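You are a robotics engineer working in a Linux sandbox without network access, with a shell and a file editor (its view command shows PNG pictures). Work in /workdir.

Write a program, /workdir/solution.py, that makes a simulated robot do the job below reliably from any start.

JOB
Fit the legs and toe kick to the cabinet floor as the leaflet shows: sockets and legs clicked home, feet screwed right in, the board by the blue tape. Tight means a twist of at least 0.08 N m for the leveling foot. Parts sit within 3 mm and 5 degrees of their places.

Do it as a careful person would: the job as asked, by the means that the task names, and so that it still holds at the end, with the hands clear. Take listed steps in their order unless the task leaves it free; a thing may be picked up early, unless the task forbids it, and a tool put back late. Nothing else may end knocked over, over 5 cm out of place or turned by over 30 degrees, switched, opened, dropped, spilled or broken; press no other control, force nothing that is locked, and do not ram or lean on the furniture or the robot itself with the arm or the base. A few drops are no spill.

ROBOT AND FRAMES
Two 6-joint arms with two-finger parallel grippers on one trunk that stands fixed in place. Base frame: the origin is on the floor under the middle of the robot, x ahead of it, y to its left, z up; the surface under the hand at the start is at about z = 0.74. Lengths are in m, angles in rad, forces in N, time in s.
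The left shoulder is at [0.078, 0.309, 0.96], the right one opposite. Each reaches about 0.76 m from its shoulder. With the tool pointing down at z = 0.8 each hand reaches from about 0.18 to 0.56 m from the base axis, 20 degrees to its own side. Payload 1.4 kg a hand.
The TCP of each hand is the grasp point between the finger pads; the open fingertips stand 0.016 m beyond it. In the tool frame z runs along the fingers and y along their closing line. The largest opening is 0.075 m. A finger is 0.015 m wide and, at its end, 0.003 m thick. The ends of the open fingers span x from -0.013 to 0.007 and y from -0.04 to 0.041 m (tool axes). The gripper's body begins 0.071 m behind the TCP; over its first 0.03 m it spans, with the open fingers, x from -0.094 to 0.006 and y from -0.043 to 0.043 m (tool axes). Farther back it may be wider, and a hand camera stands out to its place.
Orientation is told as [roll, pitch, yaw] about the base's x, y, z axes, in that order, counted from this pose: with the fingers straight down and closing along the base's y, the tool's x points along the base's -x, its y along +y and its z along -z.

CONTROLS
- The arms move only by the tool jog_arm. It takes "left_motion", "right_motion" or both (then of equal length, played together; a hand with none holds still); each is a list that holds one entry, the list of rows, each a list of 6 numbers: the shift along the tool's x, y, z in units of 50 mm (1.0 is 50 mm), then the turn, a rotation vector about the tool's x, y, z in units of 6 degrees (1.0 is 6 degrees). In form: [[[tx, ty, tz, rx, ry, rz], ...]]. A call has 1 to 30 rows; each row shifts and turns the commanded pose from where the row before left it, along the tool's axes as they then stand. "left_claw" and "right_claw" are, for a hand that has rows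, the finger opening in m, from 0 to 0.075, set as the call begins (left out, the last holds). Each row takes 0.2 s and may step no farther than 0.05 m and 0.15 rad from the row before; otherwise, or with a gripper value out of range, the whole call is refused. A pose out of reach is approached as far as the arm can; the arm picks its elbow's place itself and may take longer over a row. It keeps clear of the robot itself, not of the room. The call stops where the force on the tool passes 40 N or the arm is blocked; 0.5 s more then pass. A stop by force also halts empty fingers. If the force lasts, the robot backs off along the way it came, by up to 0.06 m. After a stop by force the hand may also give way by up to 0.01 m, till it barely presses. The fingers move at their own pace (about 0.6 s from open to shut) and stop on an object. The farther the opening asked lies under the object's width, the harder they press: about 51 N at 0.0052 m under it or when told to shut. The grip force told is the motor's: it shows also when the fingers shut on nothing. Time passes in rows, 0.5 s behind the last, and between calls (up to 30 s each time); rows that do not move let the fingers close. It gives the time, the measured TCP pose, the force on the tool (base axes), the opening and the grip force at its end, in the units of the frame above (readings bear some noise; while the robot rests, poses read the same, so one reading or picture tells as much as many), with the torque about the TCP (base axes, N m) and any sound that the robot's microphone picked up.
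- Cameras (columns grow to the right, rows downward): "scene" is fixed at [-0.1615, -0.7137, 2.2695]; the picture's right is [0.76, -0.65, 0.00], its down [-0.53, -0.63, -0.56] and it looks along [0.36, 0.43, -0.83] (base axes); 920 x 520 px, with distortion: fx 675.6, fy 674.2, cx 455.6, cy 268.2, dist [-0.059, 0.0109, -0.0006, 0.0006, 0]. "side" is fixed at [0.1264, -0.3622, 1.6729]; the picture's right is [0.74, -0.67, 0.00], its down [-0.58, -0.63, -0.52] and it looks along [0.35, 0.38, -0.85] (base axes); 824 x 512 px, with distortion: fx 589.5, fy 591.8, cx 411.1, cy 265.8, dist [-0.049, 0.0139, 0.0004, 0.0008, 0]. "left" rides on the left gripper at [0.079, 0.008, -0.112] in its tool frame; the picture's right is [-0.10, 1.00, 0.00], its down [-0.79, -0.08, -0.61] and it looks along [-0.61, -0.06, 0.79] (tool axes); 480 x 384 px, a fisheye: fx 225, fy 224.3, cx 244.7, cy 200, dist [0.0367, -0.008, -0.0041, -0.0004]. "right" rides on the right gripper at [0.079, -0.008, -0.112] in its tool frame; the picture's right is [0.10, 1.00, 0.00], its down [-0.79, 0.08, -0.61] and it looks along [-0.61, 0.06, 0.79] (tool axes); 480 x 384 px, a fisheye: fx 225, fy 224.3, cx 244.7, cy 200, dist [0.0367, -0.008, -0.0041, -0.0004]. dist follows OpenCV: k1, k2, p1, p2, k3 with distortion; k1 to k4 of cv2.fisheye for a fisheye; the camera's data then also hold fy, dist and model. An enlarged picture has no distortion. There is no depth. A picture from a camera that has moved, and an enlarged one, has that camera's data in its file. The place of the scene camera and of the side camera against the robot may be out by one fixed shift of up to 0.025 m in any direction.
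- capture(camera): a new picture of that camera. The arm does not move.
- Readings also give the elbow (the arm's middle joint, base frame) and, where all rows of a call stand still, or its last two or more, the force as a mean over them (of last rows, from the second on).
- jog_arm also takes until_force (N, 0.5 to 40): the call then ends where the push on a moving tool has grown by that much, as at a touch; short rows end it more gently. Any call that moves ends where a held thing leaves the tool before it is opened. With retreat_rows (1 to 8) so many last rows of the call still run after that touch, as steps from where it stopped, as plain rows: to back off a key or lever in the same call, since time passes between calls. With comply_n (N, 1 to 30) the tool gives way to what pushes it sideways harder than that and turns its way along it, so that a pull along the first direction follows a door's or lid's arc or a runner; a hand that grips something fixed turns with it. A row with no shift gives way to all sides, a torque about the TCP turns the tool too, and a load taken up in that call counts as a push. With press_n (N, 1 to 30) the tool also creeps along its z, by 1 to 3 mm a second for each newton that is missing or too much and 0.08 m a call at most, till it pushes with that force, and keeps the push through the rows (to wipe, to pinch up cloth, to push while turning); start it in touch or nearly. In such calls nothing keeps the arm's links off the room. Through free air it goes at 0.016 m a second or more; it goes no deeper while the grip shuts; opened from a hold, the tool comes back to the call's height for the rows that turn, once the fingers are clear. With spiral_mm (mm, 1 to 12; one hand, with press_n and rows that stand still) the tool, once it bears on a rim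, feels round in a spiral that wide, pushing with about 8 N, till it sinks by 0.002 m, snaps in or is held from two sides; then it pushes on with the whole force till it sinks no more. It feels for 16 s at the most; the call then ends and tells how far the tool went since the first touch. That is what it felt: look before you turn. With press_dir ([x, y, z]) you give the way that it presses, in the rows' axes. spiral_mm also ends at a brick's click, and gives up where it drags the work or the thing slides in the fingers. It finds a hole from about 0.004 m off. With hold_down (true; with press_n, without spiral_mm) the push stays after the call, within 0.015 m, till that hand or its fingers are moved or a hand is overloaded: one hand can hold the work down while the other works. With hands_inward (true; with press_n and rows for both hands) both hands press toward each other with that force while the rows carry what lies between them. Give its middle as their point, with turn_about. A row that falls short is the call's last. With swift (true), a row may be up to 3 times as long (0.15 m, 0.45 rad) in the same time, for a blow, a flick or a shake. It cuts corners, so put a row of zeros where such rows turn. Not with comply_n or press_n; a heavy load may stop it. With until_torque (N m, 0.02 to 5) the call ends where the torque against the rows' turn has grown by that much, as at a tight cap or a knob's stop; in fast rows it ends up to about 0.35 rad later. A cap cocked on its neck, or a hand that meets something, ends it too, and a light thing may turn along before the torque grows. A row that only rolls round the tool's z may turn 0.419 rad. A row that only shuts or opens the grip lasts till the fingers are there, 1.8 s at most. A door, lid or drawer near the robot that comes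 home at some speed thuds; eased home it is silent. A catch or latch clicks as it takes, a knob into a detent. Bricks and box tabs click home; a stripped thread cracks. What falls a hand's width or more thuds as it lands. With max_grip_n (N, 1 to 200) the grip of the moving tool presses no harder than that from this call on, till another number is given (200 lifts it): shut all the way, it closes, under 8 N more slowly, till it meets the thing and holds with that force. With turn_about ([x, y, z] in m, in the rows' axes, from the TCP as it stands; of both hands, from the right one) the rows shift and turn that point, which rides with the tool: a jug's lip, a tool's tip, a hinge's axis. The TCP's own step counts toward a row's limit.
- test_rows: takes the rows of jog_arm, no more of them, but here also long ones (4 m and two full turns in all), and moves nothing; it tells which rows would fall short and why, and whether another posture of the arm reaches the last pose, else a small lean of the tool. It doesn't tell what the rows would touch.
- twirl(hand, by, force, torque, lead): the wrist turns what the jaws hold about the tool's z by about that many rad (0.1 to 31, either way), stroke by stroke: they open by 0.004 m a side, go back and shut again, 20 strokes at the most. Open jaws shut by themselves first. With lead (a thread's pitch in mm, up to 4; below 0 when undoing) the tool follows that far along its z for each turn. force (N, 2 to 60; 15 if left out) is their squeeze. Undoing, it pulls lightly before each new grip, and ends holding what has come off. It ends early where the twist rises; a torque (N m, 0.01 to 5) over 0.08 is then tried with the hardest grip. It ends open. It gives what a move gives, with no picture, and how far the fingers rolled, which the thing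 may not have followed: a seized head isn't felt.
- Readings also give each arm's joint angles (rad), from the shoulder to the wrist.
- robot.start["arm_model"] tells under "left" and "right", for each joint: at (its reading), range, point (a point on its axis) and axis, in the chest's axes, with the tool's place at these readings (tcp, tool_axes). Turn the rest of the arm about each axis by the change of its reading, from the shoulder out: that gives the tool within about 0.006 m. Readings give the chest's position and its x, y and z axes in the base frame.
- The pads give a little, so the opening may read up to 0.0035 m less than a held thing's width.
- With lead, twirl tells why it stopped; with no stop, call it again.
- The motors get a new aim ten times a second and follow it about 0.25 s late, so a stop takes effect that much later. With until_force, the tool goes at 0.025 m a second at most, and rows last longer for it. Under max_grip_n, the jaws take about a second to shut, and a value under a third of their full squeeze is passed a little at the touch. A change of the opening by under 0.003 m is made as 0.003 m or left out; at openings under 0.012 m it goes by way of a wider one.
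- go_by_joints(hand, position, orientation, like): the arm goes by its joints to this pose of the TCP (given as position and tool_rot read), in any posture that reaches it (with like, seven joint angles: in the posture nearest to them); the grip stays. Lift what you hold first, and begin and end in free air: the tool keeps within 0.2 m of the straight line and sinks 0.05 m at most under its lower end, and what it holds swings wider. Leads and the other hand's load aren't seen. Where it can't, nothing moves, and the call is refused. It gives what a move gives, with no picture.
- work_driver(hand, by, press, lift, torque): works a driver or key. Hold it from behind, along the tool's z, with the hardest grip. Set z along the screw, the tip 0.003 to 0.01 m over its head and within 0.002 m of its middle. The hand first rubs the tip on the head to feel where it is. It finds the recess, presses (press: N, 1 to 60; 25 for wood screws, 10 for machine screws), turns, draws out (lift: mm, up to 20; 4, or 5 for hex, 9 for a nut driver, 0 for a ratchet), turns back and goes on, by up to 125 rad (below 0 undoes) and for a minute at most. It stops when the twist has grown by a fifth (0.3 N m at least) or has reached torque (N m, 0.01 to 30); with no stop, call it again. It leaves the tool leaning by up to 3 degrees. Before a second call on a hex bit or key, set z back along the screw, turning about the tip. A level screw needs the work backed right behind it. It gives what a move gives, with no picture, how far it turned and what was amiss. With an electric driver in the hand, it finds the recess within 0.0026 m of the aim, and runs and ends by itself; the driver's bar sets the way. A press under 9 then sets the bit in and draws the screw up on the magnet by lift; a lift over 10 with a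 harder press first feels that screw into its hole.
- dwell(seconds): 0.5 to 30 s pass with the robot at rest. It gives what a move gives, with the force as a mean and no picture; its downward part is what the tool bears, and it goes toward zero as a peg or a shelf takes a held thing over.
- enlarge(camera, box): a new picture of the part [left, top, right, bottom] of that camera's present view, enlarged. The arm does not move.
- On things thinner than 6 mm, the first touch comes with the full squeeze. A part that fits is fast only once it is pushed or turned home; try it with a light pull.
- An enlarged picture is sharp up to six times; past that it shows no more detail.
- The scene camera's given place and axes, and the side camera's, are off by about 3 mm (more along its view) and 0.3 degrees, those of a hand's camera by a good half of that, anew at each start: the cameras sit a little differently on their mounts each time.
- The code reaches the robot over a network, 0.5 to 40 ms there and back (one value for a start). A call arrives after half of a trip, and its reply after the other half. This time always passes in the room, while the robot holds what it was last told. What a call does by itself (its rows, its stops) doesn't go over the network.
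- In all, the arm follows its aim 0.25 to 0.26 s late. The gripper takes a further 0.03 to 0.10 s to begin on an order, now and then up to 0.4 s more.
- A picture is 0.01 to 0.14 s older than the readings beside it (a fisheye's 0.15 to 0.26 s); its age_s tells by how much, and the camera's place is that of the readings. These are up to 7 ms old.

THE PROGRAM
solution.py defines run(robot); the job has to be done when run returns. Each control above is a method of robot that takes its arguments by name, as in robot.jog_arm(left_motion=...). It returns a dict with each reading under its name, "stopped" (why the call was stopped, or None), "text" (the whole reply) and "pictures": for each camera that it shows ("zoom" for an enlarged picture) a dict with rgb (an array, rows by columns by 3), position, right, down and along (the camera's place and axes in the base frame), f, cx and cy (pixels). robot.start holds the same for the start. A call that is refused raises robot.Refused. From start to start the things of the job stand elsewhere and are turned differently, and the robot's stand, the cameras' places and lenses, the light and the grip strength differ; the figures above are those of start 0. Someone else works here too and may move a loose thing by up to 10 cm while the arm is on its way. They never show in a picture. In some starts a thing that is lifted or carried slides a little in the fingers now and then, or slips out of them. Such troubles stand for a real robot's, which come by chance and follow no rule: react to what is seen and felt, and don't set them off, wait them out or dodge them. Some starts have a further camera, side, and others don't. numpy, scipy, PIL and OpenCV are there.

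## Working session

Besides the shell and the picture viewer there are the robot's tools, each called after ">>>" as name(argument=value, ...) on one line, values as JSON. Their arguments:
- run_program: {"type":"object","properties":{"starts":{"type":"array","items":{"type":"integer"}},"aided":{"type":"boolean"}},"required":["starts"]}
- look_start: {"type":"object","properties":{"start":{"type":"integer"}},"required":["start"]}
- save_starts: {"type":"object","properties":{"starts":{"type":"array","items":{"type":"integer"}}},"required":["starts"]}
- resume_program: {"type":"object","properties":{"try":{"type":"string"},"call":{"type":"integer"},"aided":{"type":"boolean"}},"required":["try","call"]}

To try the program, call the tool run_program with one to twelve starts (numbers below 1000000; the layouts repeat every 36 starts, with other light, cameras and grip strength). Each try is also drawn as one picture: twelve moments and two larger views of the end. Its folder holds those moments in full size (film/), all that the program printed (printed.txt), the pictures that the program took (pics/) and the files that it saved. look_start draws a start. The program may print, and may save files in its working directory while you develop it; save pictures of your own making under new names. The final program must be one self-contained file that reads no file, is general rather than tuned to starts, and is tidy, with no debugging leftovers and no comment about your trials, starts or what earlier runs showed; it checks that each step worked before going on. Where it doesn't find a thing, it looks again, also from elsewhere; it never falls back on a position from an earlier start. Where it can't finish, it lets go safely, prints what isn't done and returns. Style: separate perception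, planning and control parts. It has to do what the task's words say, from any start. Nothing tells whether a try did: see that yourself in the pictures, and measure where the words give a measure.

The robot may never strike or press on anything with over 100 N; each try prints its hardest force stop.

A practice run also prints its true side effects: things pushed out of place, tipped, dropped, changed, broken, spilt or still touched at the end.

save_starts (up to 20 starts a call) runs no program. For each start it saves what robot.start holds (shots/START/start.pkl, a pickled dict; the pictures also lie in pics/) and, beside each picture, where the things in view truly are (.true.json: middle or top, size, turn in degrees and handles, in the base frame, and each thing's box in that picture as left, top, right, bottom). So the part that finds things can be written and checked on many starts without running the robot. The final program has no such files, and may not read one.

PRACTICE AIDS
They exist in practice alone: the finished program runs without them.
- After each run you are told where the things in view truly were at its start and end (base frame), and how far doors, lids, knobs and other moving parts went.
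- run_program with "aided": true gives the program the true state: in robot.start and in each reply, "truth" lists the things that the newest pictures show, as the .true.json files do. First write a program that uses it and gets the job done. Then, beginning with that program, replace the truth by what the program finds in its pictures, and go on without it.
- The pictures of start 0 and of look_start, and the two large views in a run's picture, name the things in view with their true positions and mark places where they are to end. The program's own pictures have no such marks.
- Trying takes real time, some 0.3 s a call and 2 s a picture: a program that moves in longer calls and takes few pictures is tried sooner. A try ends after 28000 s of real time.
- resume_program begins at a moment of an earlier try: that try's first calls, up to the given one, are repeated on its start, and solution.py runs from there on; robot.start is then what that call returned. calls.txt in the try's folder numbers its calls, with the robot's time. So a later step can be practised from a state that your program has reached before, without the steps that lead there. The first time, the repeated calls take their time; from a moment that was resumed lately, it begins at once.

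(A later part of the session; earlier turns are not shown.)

```bash
cd /workdir; ls; wc -l src/*.py; cat mk.sh dev_head.py; cat src/a_base.py
```

```text
__pycache__
dev_head.py
dev_survey.py
dev_t.py
devcam.py
devexp.py
devkin.py
devlib.py
lib_truth.py
mk.sh
pics
runs
shots
show_truth.py
sol.py
solution.py
src
start0
t1.py
t2.py
t3.py
t4.py
t5.py
t6.py
t7.py
t8.py
t9.py
u1.py
u2.py
u3.py
u4.py
u5.py
u6.py
u7.py
u8.py
u9.py
v
  379 src/a_base.py
  379 src/b_see.py
  355 src/c_plan.py
  125 src/d_act.py
  266 src/e_job.py
  214 src/f_fit.py
   37 src/g_job.py
 1755 total
#!/bin/bash
cd /workdir; cat src/[a-g]_*.py > sol.py

# ---------------------------------------------------------------- dev
import pickle,time,sys,traceback
np.set_printoptions(precision=4,suppress=True,linewidth=200)
class Spy:
    def __init__(s,robot):
        s.r=robot;s.start=robot.start;s.Refused=robot.Refused;s.n=0;s.truth=robot.start.get('truth');s.clock=robot.start.get('clock',0);s.pic=None;s.npic=0;s.last=None
    def __getattr__(s,name):
        f=getattr(s.r,name)
        def g(**k):
            r=f(**k);s.n+=1;s.clock=r.get('clock',s.clock);s.last=r
            if r.get('pictures'): s.pic=list(r['pictures'].values())[0];s.truth=r.get('truth');s.npic+=1
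            return r
        return g
def packed(p):
    q=dict(p);q['rgb']=cv2.imencode('.jpg',np.asarray(p['rgb'],np.uint8),[cv2.IMWRITE_JPEG_QUALITY,97,cv2.IMWRITE_JPEG_SAMPLING_FACTOR,cv2.IMWRITE_JPEG_SAMPLING_FACTOR_444])[1];return q
def guarded(f):
    def g(robot):
        try: f(robot)
        except Exception as e:
            tb=traceback.extract_tb(e.__traceback__);print('CRASH',repr(e),[(t.name,t.lineno) for t in tb[-4:]])
    return g
"""Fit four sockets, two clips, four legs, four feet and the toe kick board to a cabinet floor.

The file has five parts: geometry and models, perception, planning, control, and the job itself.
Lengths are in metres and angles in radians; a pose is a 4 x 4 matrix in the base frame.
"""
import itertools
from dataclasses import dataclass

import cv2
import numpy as np
from scipy.ndimage import gaussian_filter1d
from scipy.optimize import least_squares
from scipy.spatial.transform import Rotation

# ======================================================================================
# Geometry and models
# ======================================================================================

MM = 0.001
DEG = np.pi / 180
UP = np.array([0.0, 0.0, 1.0])
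TABLE_Z = 0.74
PANEL_Z = 0.758


class Setback(Exception):
    """A step did not work out; it may be tried again."""


def unit(vectors):
    return vectors / (np.linalg.norm(vectors, axis=-1, keepdims=True) + 1e-12)


def wrap(angle):
    return (angle + np.pi) % (2 * np.pi) - np.pi


def shift(x=0.0, y=0.0, z=0.0):
    """Translation, or a stack of them."""
    offset = np.stack(np.broadcast_arrays(x, y, z), -1)
    poses = np.tile(np.eye(4), offset.shape[:-1] + (1, 1))
    poses[..., :3, 3] = offset
    return poses


def turn(axis, angle):
    """Rotation about the axis 'x', 'y' or 'z', or a stack of them."""
    i, j = {"x": (1, 2), "y": (2, 0), "z": (0, 1)}[axis]
    poses = np.tile(np.eye(4), np.shape(angle) + (1, 1))
    poses[..., i, i] = poses[..., j, j] = np.cos(angle)
    poses[..., j, i] = np.sin(angle)
    poses[..., i, j] = -np.sin(angle)
    return poses


FINGERS_DOWN = turn("y", np.pi)
inverse = np.linalg.inv


def apply(pose, points):
    return points @ np.swapaxes(pose[..., :3, :3], -1, -2) + (pose[:3, 3] if pose.ndim == 2 else pose[..., None, :3, 3])


def place_of(pose):
    return pose[..., :3, 3]


def yaw_of(pose):
    return np.arctan2(pose[1, 0], pose[0, 0])


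def rotation_vector(matrix):
    return Rotation.from_matrix(matrix[..., :3, :3]).as_rotvec()


def moved(pose, twist, pivot=None):
    """The pose turned by twist[3:] about the pivot (its own origin if none) and shifted by twist[:3]."""
    pivot = place_of(pose) if pivot is None else pivot
    motion = np.eye(4)
    motion[:3, :3] = Rotation.from_rotvec(twist[3:]).as_matrix()
    motion[:3, 3] = pivot + twist[:3] - motion[:3, :3] @ pivot
    return motion @ pose


def twist_between(start, end):
    """The twist for which moved(start, twist) is end."""
    return np.concatenate([place_of(end) - place_of(start), rotation_vector(end @ inverse(start))], -1)


def turn_between(start, end):
    """The shortest rotation vector that takes one direction to another."""
    axis = np.cross(start, end)
    return unit(axis) * np.arctan2(np.linalg.norm(axis), start @ end)


def lean_of(pose, other=np.eye(4)):
    """The angle between the z axes of two poses."""
    return np.arccos(np.clip(pose[:3, 2] @ other[:3, 2], -1, 1))


def level(pose, height):
    """The upright pose with the same place and heading, at the given height."""
    return shift(pose[0, 3], pose[1, 3], height) @ turn("z", yaw_of(pose))


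class Solid:
    """A box, or the upright cylinder that fits into it; given in millimetres."""

    def __init__(self, x, y, z, round_=False):
        low, high = np.array([x, y, z], float).T * MM
        self.middle, self.half, self.round = (low + high) / 2, (high - low) / 2, round_

    def distance(self, points):
        """Signed distance of points from the surface."""
        over = np.abs(points - self.middle)
        if self.round:
            over = [np.hypot(over[..., 0], over[..., 1]) - self.half[0], over[..., 2] - self.half[2]]
        else:
            over = [over[..., i] - self.half[i] for i in range(3)]
        return np.sqrt(sum(np.maximum(o, 0) ** 2 for o in over)) + np.minimum(np.maximum.reduce(over), 0)

    def entry(self, eye, rays, shrink):
        """Multiple of each ray at which it enters the solid; infinite where it misses."""
        eye, half = eye - self.middle, self.half - shrink
        rays = np.where(np.abs(rays) < 1e-9, 1e-9, rays)
        near, far = (-np.sign(rays) * half - eye) / rays, (np.sign(rays) * half - eye) / rays
        if self.round:
            square, along = (rays[:, :2] ** 2).sum(1), rays[:, :2] @ eye[:2]
            root = along ** 2 - square * (eye[:2] @ eye[:2] - half[0] ** 2)
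            reach = np.sign(root) * np.sqrt(np.abs(root))
            near[:, 0], far[:, 0] = (-along - reach) / square, (-along + reach) / square
        near, far = near.max(1), far.min(1)
        return np.where((near < far) & (far > 0), near, np.inf)

    def corners(self):
        if self.round:
            ring = circle(self.half[0] / MM, 0, 24)[:, :3]
            return np.vstack([ring - self.half * UP, ring + self.half * UP]) + self.middle
        return self.middle + self.half * np.array(list(itertools.product((-1, 1), repeat=3)))

    def edges(self, spacing):
        """Points along the sharp edges, each with its tangent."""
        if self.round:
            radius = self.half[0] / MM
            return np.vstack([circle(radius, (self.middle[2] + side * self.half[2]) / MM, int(6.3 * radius / spacing))
                              for side in (-1, 1)])
        return np.vstack([line(a / MM, b / MM, spacing) for a, b in itertools.combinations(self.corners(), 2)
                          if np.count_nonzero(a - b) == 1 and np.linalg.norm(a - b) > 8 * MM])


def cylinder(radius, bottom, top):
    return Solid((-radius, radius), (-radius, radius), (bottom, top), round_=True)


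def circle(radius, height, count, middle=(0, 0)):
    """Rows of point and tangent, anticlockwise round a level circle given in millimetres."""
    angle = (np.arange(count) + 0.5) * 2 * np.pi / count
    cos, sin = np.cos(angle), np.sin(angle)
    points = np.c_[middle[0] + radius * cos, middle[1] + radius * sin, np.full(count, height)]
    return np.c_[points * MM, -sin, cos, np.zeros(count)]


def line(start, end, spacing):
    """Rows of point and tangent along a straight edge given in millimetres."""
    start, span = np.array(start, float), np.subtract(end, start)
    count = max(2, int(np.linalg.norm(span) / spacing))
    points = start + (np.arange(count)[:, None] + 0.5) / count * span
    return np.c_[points * MM, np.tile(unit(span), (count, 1))]


def rectangle(x, y, spacing):
    corners = [(x[0], y[0], 0), (x[1], y[0], 0), (x[1], y[1], 0), (x[0], y[1], 0)]
    return np.vstack([line(corners[i - 1], corners[i], spacing) for i in range(4)])


def reverse(edges):
    return edges * [1, 1, 1, -1, -1, -1]


class Shape:
    """A kind of thing: its solids, the edges that a camera sees on it and how it may come to rest.

    tint weighs the logarithms of red, green and blue so that the thing stands out from what is
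    round it. A flat shape is seen by its marks alone, which have the thing on their left.
    """

    def __init__(self, name, solids, tint=(0, 0, 0), marks=(), spacing=3.0, flat=False, tilts=(0,)):
        self.name, self.solids, self.flat = name, solids, flat
        self.tint, self.tilts, self.spacing = np.array(tint, np.float32), np.array(tilts) * DEG, spacing
        self.edges = np.vstack(list(marks) + ([] if flat else [solid.edges(spacing) for solid in solids]))
        self.corners = np.vstack([solid.corners() for solid in solids])
        self.middle = (self.corners.min(0) + self.corners.max(0)) / 2
        self.radius = np.linalg.norm(self.corners - self.middle, axis=1).max()
        self.round = all(solid.round for solid in solids)
        if solids[0].round:
            self.middle = self.middle * UP

    def distance(self, points):
        return np.minimum.reduce([solid.distance(points) for solid in self.solids])

    def entry(self, eye, rays, shrink=0.0):
        return np.minimum.reduce([solid.entry(eye, rays, shrink) for solid in self.solids])

    def resting(self, spot, support, tilt=0.0, yaw=0.0):
        """The pose in which it rests on a level support, with its middle over the spot."""
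        pose = turn("z", yaw) @ turn("y", tilt)
        return shift(*(spot[:2] - apply(pose, self.middle)[:2]), support - apply(pose, self.corners)[:, 2].min()) @ pose


# Holes in the panel's frame: x along its length, y toward the blue tape, z up from its top face.
HOLES = {"left tape-side": (-155, 78), "right tape-side": (155, 78), "left plain": (-155, -78), "right plain": (155, -78)}
CLIP_HOLES = [name for name, (_, y) in HOLES.items() if y > 0]
DARK = (-0.4, -0.4, -0.4)

PANEL = Shape("cabinet floor", [Solid((-205, 205), (-135, 135), (-18, 0))], (0.6, 0, 1.4), flat=True, marks=[
    rectangle((-205, 205), (-135, 135), 5), reverse(rectangle((-100, 100), (75, 97), 5)),
    *[reverse(circle(7.2, 0, 14, hole)) for hole in HOLES.values()]])
SOCKET = Shape("socket", [cylinder(21, 18, 42.8), cylinder(27, 13.8, 18), cylinder(7, 0.7, 13.8)], DARK,
               [circle(16.4, 42.4, 30)], tilts=(0, 32, 103, 180))
LEG = Shape("leg", [cylinder(16, 0.8, 79.2)], DARK, tilts=(0, 90))  # its upper end is the open one
LEG_FLIPPED = shift(0, 0, 80 * MM) @ turn("x", np.pi)
FOOT = Shape("foot", [cylinder(25.3, 25, 37.8), cylinder(10.9, 0.8, 25)], (-3, -1.5, 3), [circle(15.7, 38, 30)],
             tilts=(0, 60, 180))
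CLIP = Shape("clip", [cylinder(25.5, 0, 18), Solid((-13, 13), (27, 31), (0, 27)), Solid((-13, 13), (44.5, 48.5), (0, 27)),
                      Solid((-13, 13), (27, 48.5), (0, 4))], (4, -4, 0), [circle(21.5, 18, 40)], tilts=(0, 180))
BOARD = Shape("board", [Solid((-205, 205), (-6, 6), (0, 88))], (1, -2.6, 0), spacing=6)
LEAFLET = Shape("leaflet", [Solid((-215, 215), (-25, 305), (-110, 6))], (0.6, 0, 1.4), [rectangle((-210, 210), (0, 297), 6)], 6, flat=True)
LEAFLET_LEAN = shift(0, 0, 18 * MM) @ turn("x", 61 * DEG)
RACK = Shape("rack", [Solid((-19, 19), (-175, 175), (0, 15))], spacing=99)
ROBOT_BEAM = Shape("robot", [Solid((-100, 155), (-420, 420), (770, 865)), Solid((-100, 40), (-60, 60), (770, 1600))], spacing=999)

# Height of each part's origin over the panel when it is home, and how deep it goes into what takes it.
HOME_HEIGHT = {SOCKET: -13 * MM, CLIP: 5 * MM, LEG: 5 * MM, FOOT: 61 * MM, BOARD: 9 * MM}
DEPTH = {SOCKET: 13 * MM, CLIP: 25 * MM, LEG: 25 * MM, FOOT: 24 * MM, BOARD: 26 * MM}
PLACES = {SOCKET: list(HOLES), CLIP: CLIP_HOLES, LEG: list(HOLES), FOOT: list(HOLES), BOARD: [None]}  # in the leaflet's order
RECEIVER = {CLIP: SOCKET, LEG: SOCKET, FOOT: LEG}
RACK_SPAN = 536 * MM  # between the two strips in which sockets and feet are laid out
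CHANNEL = 37.8 * MM  # from the middle of a clip's ring to the middle of its channel
THREAD_LENGTH, THREAD_PITCH = 9 * MM, 3 * MM


@dataclass(eq=False)
class Thing:
    shape: Shape
    pose: np.ndarray
    ends_known: bool = True  # false for a leg that may lie the other way round

    @property
    def middle(self):
        return apply(self.pose, self.shape.middle)


class World:
    """What the robot believes to be where."""

    def __init__(self):
        self.panel = None
        self.loose = []
        self.fitted = {}  # (shape, hole) -> Thing; the board has no hole
        self.fixtures = [Thing(ROBOT_BEAM, np.eye(4))]
        self.ground = TABLE_Z + 0.09  # the hands stay over this height until the table has been looked over

    def things(self, without=()):
        every = self.fixtures + self.loose + list(self.fitted.values()) + ([self.panel] if self.panel else [])
        return [thing for thing in every if thing not in without]

    def missing(self, shape):
        """How many parts of a shape are not accounted for."""
        return len(PLACES[shape]) - sum(thing.shape is shape for thing in self.things())

    def home(self, shape, hole):
        """The pose in which a part is to end."""
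        x, y = np.array(HOLES[hole]) * MM if hole else (0.0, HOLES[CLIP_HOLES[0]][1] * MM + CHANNEL)
        return self.panel.pose @ shift(x, y, HOME_HEIGHT[shape])

    def move_panel(self, pose):
        for thing in self.fitted.values():
            thing.pose = pose @ inverse(self.panel.pose) @ thing.pose
        self.panel.pose = pose

    def support(self, spot):
        """Height of the surface under a spot."""
        local = apply(inverse(level(self.panel.pose, PANEL_Z)), np.r_[spot[:2], PANEL_Z])
        return PANEL_Z if PANEL.distance(local) < 1e-6 else TABLE_Z


# The hand in its tool frame, in millimetres: a finger's outline as x, z and thickness, and the body.
FINGER = np.array([(-6, 16, 3), (7, 16, 3), (7, -10, 8), (-28, -10, 8), (-50, -35, 19), (7, -50, 26), (-70, -47, 26),
                   (-95, -55, 26), (-95, -72, 26), (7, -72, 26)]) * MM
HAND_BODY = Solid((-95, 9), (-50, 50), (-125, -66))
FINGER_BALLS = np.array([(-4.5, 14.5, 1.5), (5.5, 14.5, 1.5), (4.5, 5, 2.5), (-12, 5, 2.5), (3.5, -7, 3.5), (-21, -7, 3.5),
                         (1, -20, 6), (-14, -20, 6), (-29, -20, 6), (-3, -36, 10), (-21, -36, 10), (-38, -36, 10),
                         (-5, -55, 12), (-27, -55, 12), (-50, -55, 12), (-70, -58, 11), (-87, -62, 8)]) * MM
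BODY_BALLS = np.array([(x, y, -78, 14) for x in (-6, -31, -56, -81) for y in (-31, 0, 31)] + [
    (-44, 0, -110, 34), (-44, 0, -140, 34), (-44, 0, -170, 42), (-84, 0, -101, 16), (10, 0, -126, 12), (35, 0, -126, 12),
    (60, 0, -126, 12), (88, 4, -123, 16), (88, -4, -123, 16)]) * MM
HAND = Shape("hand", [HAND_BODY, Solid((-40, 9), (-18, 18), (-66, 16)), Solid((-85, 105), (-30, 30), (-170, -100))], spacing=99)
LINK = Shape("link", [Solid((-42, 42), (-42, 42), (-42, 42))], spacing=99)
WIDEST = 0.075


def hand_balls(opening):
    """Rows of x, y, z and radius that fill out the hand."""
    x, z, radius = FINGER_BALLS.T
    return np.vstack([np.c_[x, side * (opening / 2 + radius), z, radius] for side in (-1, 1)] + [BODY_BALLS])


class Linkage:
    """An arm's geometry, and how its true joints and camera differ from those that are read."""

    SHOULDER_Z, SHOULDER_OUT, UPPER, LOWER, BEND, WRIST = 0.96, 0.02, 0.264, 0.25224, 0.24017, 0.0741
    TOOL = np.array([0.0439, 0.0, 0.1663])
    LOW = np.array([-2.583, -1.536, BEND + 0.12, -1.536, 0.035, -2.059])
    HIGH = np.array([3.019, 2.059, 3.054, 1.536, 3.107, 2.059])
    # Expected size of the errors: joint zeros, sag of two joints, the base's place, the camera's mount.
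    ERROR_SIZE = np.r_[np.array([1, 1, 1, 3.5, 3.5, 3.5, 0.6, 0.6]) * DEG, [3 * MM] * 3, [1.7 * MM] * 3, [0.17 * DEG] * 3]

    def __init__(self, side):
        self.sense = {"left": -1, "right": 1}[side]
        self.base = np.array([0.06, -0.3 * self.sense, self.SHOULDER_Z])
        self.errors = np.zeros(len(self.ERROR_SIZE))

    def joint_places(self, joints):
        """Elbow, wrist, and the joint that carries the hand."""
        yaw, upper, elbow, wrist = np.moveaxis(joints, -1, 0)[:4]
        slope = np.stack([upper, upper + elbow - self.BEND, upper + elbow + wrist], -1)
        lengths = np.array([self.UPPER, self.LOWER, self.WRIST])
        out, up = self.SHOULDER_OUT + np.cumsum(lengths * np.sin(slope), -1), np.cumsum(lengths * np.cos(slope), -1)
        yaw = self.sense * yaw[..., None]
        return self.base + np.stack([out * np.cos(yaw), out * np.sin(yaw), up], -1)

    def forward(self, joints):
        yaw, upper, elbow, wrist, swing, roll = np.moveaxis(joints, -1, 0)
        pose = (turn("z", self.sense * yaw) @ turn("y", upper + elbow + wrist - np.pi)
                @ turn("x", self.sense * (np.pi / 2 - swing)) @ turn("z", -self.sense * roll) @ FINGERS_DOWN)
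        pose[..., :3, 3] = self.joint_places(joints)[..., 2, :] + pose[..., :3, :3] @ self.TOOL
        return pose

    def backward(self, pose):
        """Joint angles for a tool pose; past its reach the elbow's angle goes below its range."""
        centre = place_of(pose) - pose[..., :3, :3] @ self.TOOL - self.base
        yaw = np.arctan2(centre[..., 1], centre[..., 0])
        local = turn("z", -yaw) @ pose @ FINGERS_DOWN
        slope = np.arctan2(local[..., 0, 2], local[..., 2, 2]) + np.pi
        out = np.hypot(centre[..., 0], centre[..., 1]) - self.SHOULDER_OUT - self.WRIST * np.sin(slope)
        up = centre[..., 2] - self.WRIST * np.cos(slope)
        cosine = (out ** 2 + up ** 2 - self.UPPER ** 2 - self.LOWER ** 2) / (2 * self.UPPER * self.LOWER)
        bend = np.arccos(np.clip(cosine, -1, 1)) - np.maximum(cosine - 1, 0)
        upper = np.arctan2(out, up) - np.arctan2(self.LOWER * np.sin(bend), self.UPPER + self.LOWER * np.cos(bend))
        swing = np.pi / 2 + self.sense * np.arcsin(np.clip(local[..., 1, 2], -1, 1))
        roll = -self.sense * np.arctan2(local[..., 1, 0], local[..., 1, 1])
        return np.stack([self.sense * yaw, upper, bend + self.BEND, slope - upper - bend - self.BEND, swing, roll], -1)

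    def jacobian(self, joints):
        """Columns of the tool's twist for a unit turn of each joint."""
        return twist_between(self.forward(joints), self.forward(joints + 1e-5 * np.eye(6))).T / 1e-5

    def joint_error(self, joints):
        error = np.zeros(joints.shape) + self.errors[:6]
        forearm = np.sin(joints[..., 1] + joints[..., 2] - self.BEND)
        error[..., 1] += self.errors[6] * (np.sin(joints[..., 1]) + 0.6 * forearm)
        error[..., 2] += self.errors[7] * forearm
        return error

    def true_pose(self, joints):
        """Where the tool is when the joints read so."""
        return shift(*self.errors[8:11]) @ self.forward(joints + self.joint_error(joints))

    def read_joints(self, pose):
        """What the joints read when the tool is truly there."""
        joints = self.backward(shift(*-self.errors[8:11]) @ pose)
        return joints - self.joint_error(joints)

    def camera_pose(self, joints, mount):
        return self.true_pose(joints) @ moved(mount, self.errors[11:])

    def slack(self, joints):
        """How far the nearest joint is from the end of its range."""
        return np.minimum(joints - self.LOW, self.HIGH - joints).min(-1)
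```

```bash
cd /workdir; cat src/b_see.py
```

```text
# ======================================================================================
# Perception
# ======================================================================================


def picture_pose(picture):
    """The pose of a picture's camera, as the robot reads it."""
    pose = shift(*picture["position"])
    pose[:3, :3] = Rotation.from_matrix(np.c_[picture["right"], picture["down"], picture["along"]]).as_matrix()
    return pose


class View:
    """A picture from a hand camera; mount is the camera's pose in the tool frame."""

    def __init__(self, picture, linkage, mount, opening):
        self.linkage, self.mount = linkage, mount
        self.joints = linkage.backward(picture_pose(picture) @ inverse(mount))
        self.rgb = np.asarray(picture["rgb"], np.float32)
        self.log = np.log(self.rgb + 10)
        self.focal = np.array([picture["f"], picture.get("fy") or picture["f"]])
        self.centre = np.array([picture["cx"], picture["cy"]])
        self.fisheye = picture["dist"] if picture.get("model") == "fisheye" else None
        self.size = np.array(self.rgb.shape[1::-1])
        self.update_pose()
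        self.open = self._open_pixels(opening)

    def update_pose(self):
        self.pose = self.linkage.camera_pose(self.joints, self.mount)
        self.eye = place_of(self.pose)

    def _bent(self, angle):
        return angle * np.polyval([*self.fisheye[::-1], 1.0], angle ** 2)

    def pixels_of(self, local):
        if self.fisheye is None:
            return self.centre + self.focal * local[..., :2] / np.maximum(local[..., 2:], 1e-3)
        off_axis = np.hypot(local[..., 0], local[..., 1]) + 1e-12
        angle = np.minimum(np.arctan2(off_axis, local[..., 2]), 1.5)
        return self.centre + self.focal * local[..., :2] * (self._bent(angle) / off_axis)[..., None]

    def project(self, points):
        return self.pixels_of((points - self.eye) @ self.pose[:3, :3])

    def on_plane(self, pixels, height):
        """Where the rays of these pixels meet a level plane."""
        flat = (np.asarray(pixels, float) - self.centre) / self.focal
        if self.fisheye is not None:
            angles = np.linspace(0, 1.5, 150)
            flat = unit(flat) * np.tan(np.interp(np.linalg.norm(flat, axis=-1, keepdims=True), self._bent(angles), angles))
        rays = np.concatenate([flat, np.ones_like(flat[..., :1])], -1) @ self.pose[:3, :3].T
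        return self.eye + rays * (height - self.eye[2]) / np.minimum(rays[..., 2:], -1e-3)

    def scale(self, point):
        """Pixels per metre at a point."""
        return self.focal[0] / np.linalg.norm(point - self.eye)

    def fill(self, mask, pixels, value):
        hull = cv2.convexHull(np.clip(pixels, -4000, 4000).round().astype(np.int32))
        cv2.fillConvexPoly(mask, hull, value)

    def _open_pixels(self, opening):
        """Mask of the pixels that show neither the robot's hand nor the rim of the lens."""
        mask = np.zeros(self.rgb.shape[:2], np.uint8)
        mask[3:-3, 3:-3] = 1
        if self.fisheye is not None:
            mask &= cv2.circle(np.zeros_like(mask), tuple(int(c) for c in self.centre), int(1.1 * self.focal[0]), 1, -1)
        bodies = [HAND_BODY.corners()]
        for side, outline in itertools.product((-1, 1), (FINGER[:4], FINGER[2:6], FINGER[4:])):
            x, z, thickness = outline.T
            bodies.append(np.vstack([np.c_[x, side * (opening / 2 + out), z] for out in (0 * x, thickness)]))
        for corners in bodies:
            padded = (corners[:, None] + 2.5 * MM * np.vstack([np.eye(3), -np.eye(3)])).reshape(-1, 3)
            spans = (corners[:, None] + corners[None]).reshape(-1, 3) / 2
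            self.fill(mask, self.pixels_of(apply(inverse(self.mount), np.vstack([padded, spans]))), 0)
        return mask.astype(np.float32)

    def shows(self, points, others=(), tint=None):
        """Which points are in the picture, not hidden by the hand or the others, and not seen against that tint."""
        seen = sample(self.open, self.project(points)) > 0.5
        rays = points - self.eye
        for thing in others:
            if np.linalg.norm(np.cross(unit(rays), thing.middle - self.eye), axis=1).min(initial=1) < 1.1 * thing.shape.radius:
                entry = thing.shape.entry(apply(inverse(thing.pose), self.eye), rays @ thing.pose[:3, :3], -1 * MM)
                seen &= entry > (9.0 if np.array_equal(thing.shape.tint, tint) else 0.985)
        return seen

    def cover(self, mask, thing, value):
        for solid in thing.shape.solids:
            self.fill(mask, self.project(apply(thing.pose, solid.corners())), value)


def sample(image, pixels):
    """Image values at an array of pixel places; zero outside the image."""
    grid = pixels.reshape(-1, pixels.shape[-2] if pixels.ndim > 1 else 1, 2).astype(np.float32)
    if grid.size == 0:
        return np.zeros(pixels.shape[:-1] + image.shape[2:])
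    return cv2.remap(image, grid, None, cv2.INTER_LINEAR).reshape(pixels.shape[:-1] + image.shape[2:])


class Outline:
    """The edges of a shape that a view should show, and how they move in it when the shape moves."""

    def __init__(self, view, shape, pose, others=()):
        eye = apply(inverse(pose), view.eye)
        edges = np.vstack([shape.edges] + [self._flanks(solid, eye, shape.spacing) for solid in shape.solids if solid.round])
        rays = edges[:, :3] - eye
        seen = np.ones(len(edges), bool) if shape.flat else shape.entry(eye, rays, 0.3 * MM) > 1
        seen &= np.linalg.norm(np.cross(edges[:, 3:], unit(rays)), axis=1) > 0.2
        self.expected = np.count_nonzero(seen)
        seen &= view.shows(apply(pose, edges[:, :3]), others, shape.tint)
        edges, rays = edges[seen], rays[seen]
        across = np.cross(edges[:, 3:], UP) if shape.flat else unit(np.cross(edges[:, 3:], rays))
        if shape.flat:
            self.border = np.ones(len(edges), bool)
        else:
            ahead, behind = (np.isfinite(shape.entry(eye, rays + side * 1.2 * MM * across)) for side in (1, -1))
            self.border = ahead != behind
            across[ahead & ~behind] *= -1
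        self.view, self.shape = view, shape
        self.points, self.tangents, self.across = edges[:, :3], edges[:, 3:], across
        self.move_to(pose)

    @staticmethod
    def _flanks(solid, eye, spacing):
        """The two lines along which the sight grazes a cylinder."""
        radius, (bottom, top) = solid.half[0] / MM, (solid.middle[2] + np.array([-1, 1]) * solid.half[2]) / MM
        spread = np.arccos(min(1.0, solid.half[0] / (np.hypot(*eye[:2]) + 1e-9)))
        feet = [radius * np.array([np.cos(a), np.sin(a)]) for a in np.arctan2(eye[1], eye[0]) + np.array([-spread, spread])]
        return np.vstack([line((*foot, bottom), (*foot, top), spacing) for foot in feet])[:None if spread > 0.2 else 0]

    def move_to(self, pose):
        """Project the edges anew; flow tells how their pixels follow a twist about the shape's middle."""
        points, rotation = apply(pose, self.points), pose[:3, :3]
        self.pixels = self.view.project(points)
        slope = np.stack([self.view.project(points + 1e-5 * axis) - self.pixels for axis in np.eye(3)], -1) / 1e-5
        tangents = unit(np.einsum("nij,nj->ni", slope, self.tangents @ rotation.T))
        self.normals = tangents[:, ::-1] * [1, -1]
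        self.normals *= np.sign(np.einsum("ni,nij,nj->n", self.normals, slope, self.across @ rotation.T))[:, None]
        levers = points - apply(pose, self.shape.middle)
        self.flow = np.concatenate([slope, np.cross(levers[:, None], slope)], -1)
        self.normal_flow = np.einsum("ni,nij->nj", self.normals, self.flow)


@dataclass
class Sighting:
    pose: np.ndarray
    covariance: np.ndarray
    match: float  # share of the edges in view, or of the border alone, that the picture bears out
    detail: float  # that share of all those edges
    in_view: float  # share of the edges that nothing hides

    def good(self, match=0.55, in_view=0.25):
        return self.match >= match and self.in_view >= in_view


def doubt(millimetres, degrees, frame=np.eye(4)):
    """Covariance of a twist from its standard deviations along and about a frame's axes."""
    axes = np.kron(np.eye(2), frame[:3, :3])
    sizes = np.r_[np.broadcast_to(millimetres, 3) * MM, np.broadcast_to(degrees, 3) * DEG]
    return axes @ np.diag(sizes ** 2) @ axes.T


def search(view, shape, pose, covariance, others=(), rounds=7, count=500):
    """Coarse pose: draw poses round the guess and close in on those whose border has the most contrast."""
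    outline = Outline(view, shape, pose, others)
    if np.count_nonzero(outline.border) < 10:
        return pose, 0.0
    random = np.random.default_rng(0)
    tinted = view.log @ shape.tint
    scale = view.scale(apply(pose, shape.middle))
    information, spread, total, best = inverse(covariance), 2.0 * covariance, np.zeros(6), 0.0
    for _ in range(rounds):
        used = np.flatnonzero(outline.border)
        used = used[::1 + len(used) // 160]
        twists = random.standard_normal((count, 6)) @ np.linalg.cholesky(spread).T
        twists[0] = 0
        reach = np.clip(0.7 * np.sqrt(np.mean((twists @ outline.normal_flow[used].T) ** 2)), 1.5, max(2.0, 1.6 * shape.spacing * MM * scale * (3 if shape.flat else 1)))
        image = cv2.blur(tinted, (2 * int(0.7 * reach) + 1,) * 2)
        pixels = outline.pixels[used] + (twists @ outline.flow[used].reshape(-1, 6).T).reshape(count, -1, 2)
        inner, outer = pixels - reach * outline.normals[used], pixels + reach * outline.normals[used]
        contrast = np.tanh(1.3 * (sample(image, inner) - sample(image, outer)))
        scores = (contrast * sample(view.open, inner) * sample(view.open, outer)).mean(1)
        order = np.argsort(0.004 * np.einsum("ni,ij,nj->n", twists + total, information, twists + total) - scores)
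        elite = twists[order[:count // 16]]
        step, best = elite[:len(elite) // 3].mean(0), scores[order[0]]
        spread = 1.3 * (elite - step).T @ (elite - step) / len(elite) + 0.04 * spread
        pose, total = moved(pose, step, apply(pose, shape.middle)), total + step
        outline.move_to(pose)
    return pose, float(best)


def find_edges(view, outline, reach):
    """Offset along each normal to the best edge within reach, and how clear that edge is."""
    steps = np.arange(-reach - 3, reach + 3.01, 0.5)
    colours = sample(view.rgb, outline.pixels[:, None] + steps[:, None] * outline.normals[:, None]) + 10
    light = colours ** 1.6
    slope = np.linalg.norm(gaussian_filter1d(light, 1.6, axis=1, order=1), axis=2)
    change = gaussian_filter1d(np.log(colours), 1.6, axis=1, order=1) * 5
    contrast = np.where(outline.border[:, None], -change @ outline.shape.tint, 1.2 * np.linalg.norm(change, axis=2))
    peaks = np.zeros(slope.shape, bool)
    peaks[:, 1:-1] = (slope[:, 1:-1] >= slope[:, :-2]) & (slope[:, 1:-1] > slope[:, 2:])
    merit = peaks * (np.abs(steps) <= reach) * np.clip(contrast, 0, 0.8) * (1 - 0.5 * (steps / reach) ** 2)
    rows, best = np.arange(len(merit)), np.clip(merit.argmax(1), 1, len(steps) - 2)
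    before, at, after = (slope[rows, best + k] for k in (-1, 0, 1))
    offsets = steps[best] + 0.25 * np.clip((before - after) / np.minimum(before - 2 * at + after, -1e-6), -1, 1)
    return offsets, np.clip((merit[rows, best] - 0.08) / 0.2, 0, 1)


def refine(view, shape, pose, guess, covariance, others=()):
    """Exact pose: fit the shape's edges to those of the picture, starting near them."""
    information = inverse(covariance)
    grain = max(0.6, 0.35 * MM * view.scale(apply(pose, shape.middle)))
    centred = shift(*shape.middle)
    for width in (4.0, 2.5, 1.6, 1.0, 1.0):
        outline = Outline(view, shape, pose, others)
        if np.count_nonzero(outline.border) < 10:
            return Sighting(guess, covariance, 0.0, 0.0, 0.0)
        offsets, clear = find_edges(view, outline, round(2 * width * grain) + 1)
        flow, strayed, twist = outline.normal_flow, twist_between(guess @ centred, pose @ centred), np.zeros(6)
        for _ in range(4):
            misses = offsets - flow @ twist
            weights = clear * np.where(outline.border, 1, 0.6) / (1 + (misses / (width * grain)) ** 2) ** 2 / grain ** 2
            normal = flow.T @ (flow * weights[:, None]) + information
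            twist = np.linalg.solve(normal, flow.T @ (weights * offsets) - information @ strayed)
        pose = moved(pose, twist, apply(pose, shape.middle))
    hits = (np.abs(offsets - flow @ twist) < 1.6 * grain) & (clear > 0.4)
    return Sighting(pose, inverse(normal), max(hits[outline.border].mean(), hits.mean()), hits.mean(), len(hits) / outline.expected)


def locate(view, shape, guess, covariance, others=()):
    """Where a thing is that should be near the guess."""
    starts = [search(view, shape, guess, covariance, others)[0], guess]
    sightings = [refine(view, shape, starts[0], guess, covariance, others)]
    if sightings[0].match < 0.85:
        starts[0] = search(view, shape, guess, 2 * covariance, others, rounds=9, count=1200)[0]
        sightings += [refine(view, shape, start, guess, covariance, others) for start in starts]
    return max(sightings, key=lambda sighting: (sighting.match + sighting.detail) * min(sighting.in_view, 0.5) ** 0.3)


def camera_doubt(view, point, millimetres, degrees):
    """Covariance of a thing's seeming twist about a point, when the camera's own pose is in doubt."""
    lever = np.eye(6)
    lever[:3, 3:] = np.cross(np.eye(3), point - view.eye).T
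    return lever @ doubt(millimetres, degrees) @ lever.T


def from_above(view, image, xs, ys, height):
    """The image laid out on a level grid, and the mask of the cells that the view shows."""
    pixels = view.project(np.stack(np.broadcast_arrays(xs[None], ys[:, None], height), -1))
    return sample(image, pixels), sample(view.open, pixels)


def guess_panel(view, count=4):
    """The likeliest poses of a bright oblong with a blue strip on it."""
    cell = 6 * MM
    xs, ys = np.arange(-0.05, 0.95, cell), np.arange(-0.6, 0.8, cell)
    log, shown = from_above(view, view.log, xs, ys, PANEL_Z)
    bright, blue = log[..., 2], log[..., 2] - log[..., 0]
    bright = np.tanh(3 * (bright - np.percentile(bright[shown > 0], 95) + 0.4)) * shown
    blue = np.tanh(3 * np.maximum(blue - np.median(blue[bright > 0.5]) - 0.2, 0)) * shown
    grid = np.stack(np.meshgrid(*[np.arange(-48, 49) * cell] * 2, [0.0]), -1)[:, :, 0]
    found = []
    for yaw in np.arange(0, 360, 4) * DEG:
        x, y, _ = np.moveaxis(apply(turn("z", -yaw), grid), -1, 0) / MM
        outside = np.maximum(np.abs(x) - 205, np.abs(y) - 135)
        strip = (np.abs(x) < 100) & (np.abs(y - 86) < 16)
        inner, outer = (outside < 0) & (outside > -36), (outside > 0) & (outside < 36)
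        score = (cv2.filter2D(bright.astype(np.float32), -1, (inner / inner.sum() - outer / outer.sum()).astype(np.float32))
                 + cv2.filter2D(blue.astype(np.float32), -1, (strip / strip.sum()).astype(np.float32)))
        row, column = np.unravel_index(score.argmax(), score.shape)
        found.append((score.max(), shift(xs[column], ys[row], PANEL_Z) @ turn("z", yaw)))
    return [pose for _, pose in sorted(found, key=lambda item: -item[0])[:3 * count:3]]


def blobs(view, shape, middle, span, known):
    """Places within span of the middle where something of a shape's colour stands out, the clearest first."""
    cell, height = 4 * MM, TABLE_Z + 22 * MM
    xs, ys = (np.arange(centre - span, centre + span, cell) for centre in middle[:2])
    unknown = np.ones(view.open.shape, np.uint8)
    for thing in known:
        view.cover(unknown, thing, 0)
    tinted, shown = from_above(view, view.log @ shape.tint, xs, ys, height)
    weight = shown * from_above(view, cv2.erode(unknown, np.ones((5, 5))).astype(np.float32), xs, ys, height)[0]

    def mean(size):
        return cv2.GaussianBlur(tinted * weight, (0, 0), size / cell) / (cv2.GaussianBlur(weight, (0, 0), size / cell) + 0.05)

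    response = (mean(13 * MM) - mean(45 * MM)) * cv2.GaussianBlur(weight, (0, 0), 8 * MM / cell)
    rows, columns = np.nonzero((response > 0.2) & (response == cv2.dilate(response, np.ones((9, 9)))))
    order = np.argsort(-response[rows, columns])
    return [np.array([xs[column], ys[row], height]) for row, column in zip(rows[order], columns[order])]


def identify(view, shapes, spot, support, others):
    """Which of the shapes rests near the spot, and how; None if none of them does."""
    found = []
    for shape in shapes:
        for tilt in shape.tilts:
            count = 1 if shape.round and abs(np.sin(tilt)) < 0.1 else 8
            unsure = camera_doubt(view, spot, 3, 0.6) + doubt((12, 12, 1), (1.5, 1.5, 18))
            guesses = [shape.resting(spot, support, tilt, k * (1 if shape is LEG else 2) * np.pi / count) for k in range(count)]
            trials = [(*search(view, shape, guess, unsure, others, count=300 + 600 // count), guess) for guess in guesses]
            for pose, score, guess in sorted(trials, key=lambda trial: -trial[1])[:2]:
                if score > 0.35:
                    guess = moved(guess, twist_between(guess, pose) * [1, 1, 0, 0, 0, 1])
                    sighting = refine(view, shape, pose, guess, camera_doubt(view, spot, 3, 0.6) + doubt((6, 6, 1), (2, 2, 10)), others)
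                    if sighting.good(0.55, 0.55) and has_colour(view, shape, sighting.pose, others):
                        likely = 0.15 * (tilt == 0) - 0.1 * (tilt > 3)
                        found.append((sighting.match + 0.5 * sighting.detail + likely, Thing(shape, sighting.pose, shape is not LEG)))
    return max(found, key=lambda item: item[0])[1] if found else None


def has_colour(view, shape, pose, others):
    """Whether the inside of a shape's outline has that shape's colour."""
    outline = Outline(view, shape, pose, others)
    pixels, across = outline.pixels[outline.border], outline.normals[outline.border] * 2 * MM * view.scale(place_of(pose))
    inner, outer = sample(view.log, pixels - across), sample(view.log, pixels + across)
    darker = np.median((outer - inner).mean(1))
    return np.median((inner - outer) @ shape.tint) > 0.35 and (shape is not FOOT or darker < 0.65)


def tell_ends(view, leg, others):
    """Settle which way round a leg is, if the view shows whether one of its ends is open."""
    upper = apply(inverse(leg.pose), view.eye)[2] > 40 * MM
    end = (leg.pose if upper else leg.pose @ LEG_FLIPPED) @ shift(0, 0, 80 * MM)
    bore = apply(end, np.vstack([circle(radius, 0, 12)[:, :3] for radius in (3, 6, 8.5)]))
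    rim = apply(end, circle(13.3, 0, 24)[:, :3])
    if unit(view.eye - place_of(end)) @ end[:3, 2] > 0.25 and view.shows(np.vstack([bore, rim]), others).mean() > 0.9:
        grey = view.log.mean(2)
        depth = np.median(sample(grey, view.project(rim))) - np.percentile(sample(grey, view.project(bore)), 30)
        if depth > 0.3 or abs(depth) < 0.12:
            leg.pose = leg.pose if upper == (depth > 0.3) else leg.pose @ LEG_FLIPPED
            leg.ends_known = True


def calibrate(panel_pose, looks):
    """Fit the arms' errors and the panel's pose to (view, sighting of the panel) pairs; returns that pose."""
    linkages = list(dict.fromkeys(view.linkage for view, _ in looks))
    seen = []
    for view, sighting in looks:
        lever = np.eye(6)
        lever[:3, 3:] = np.cross(np.eye(3), place_of(sighting.pose) - place_of(view.linkage.true_pose(view.joints))).T
        play = lever @ view.linkage.jacobian(view.joints) * 0.15 * DEG
        weight = inverse(np.linalg.cholesky(4 * sighting.covariance + play @ play.T + doubt(0.5, 0.05)))
        seen.append((view, inverse(view.pose) @ sighting.pose, weight))

    def panel_at(values):
        return shift(values[0], values[1], 0) @ level(panel_pose, PANEL_Z) @ turn("z", values[2])

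    def misses(values):
        for linkage, errors in zip(linkages, values[3:].reshape(len(linkages), -1)):
            linkage.errors = errors * Linkage.ERROR_SIZE
        return np.concatenate([values[3:]] + [
            weight @ twist_between(panel_at(values), view.linkage.camera_pose(view.joints, view.mount) @ local)
            for view, local, weight in seen])

    start = np.concatenate([np.zeros(3)] + [linkage.errors / Linkage.ERROR_SIZE for linkage in linkages])
    best = least_squares(misses, start, loss="soft_l1", f_scale=2.0, x_scale="jac", max_nfev=25).x
    misses(best)
    for (view, sighting), (_, local, _) in zip(looks, seen):
        view.update_pose()
        sighting.pose = view.pose @ local
    return panel_at(best)


def find_rack(panel, sockets):
    """The pose of the strip in which the sockets stand: along the line that most of them are on, beside the panel."""
    spots = [apply(inverse(panel.pose), thing.middle)[:2] for thing in sockets if lean_of(thing.pose) < 0.1]
    best = 0, None
    for first, second in itertools.permutations([spot for spot in spots if abs(spot[0]) < 0.3], 2):
        along = unit(second - first)
        votes = sum(abs((spot - first) @ [along[1], -along[0]]) < 4 * MM for spot in spots)
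        if along[1] > np.cos(9 * DEG) and votes > best[0]:
            middle = first + along * (25 * MM - first[1])
            best = votes, level(panel.pose @ shift(*middle) @ turn("z", -np.arcsin(along[0])), TABLE_Z)
    return best[1]
```

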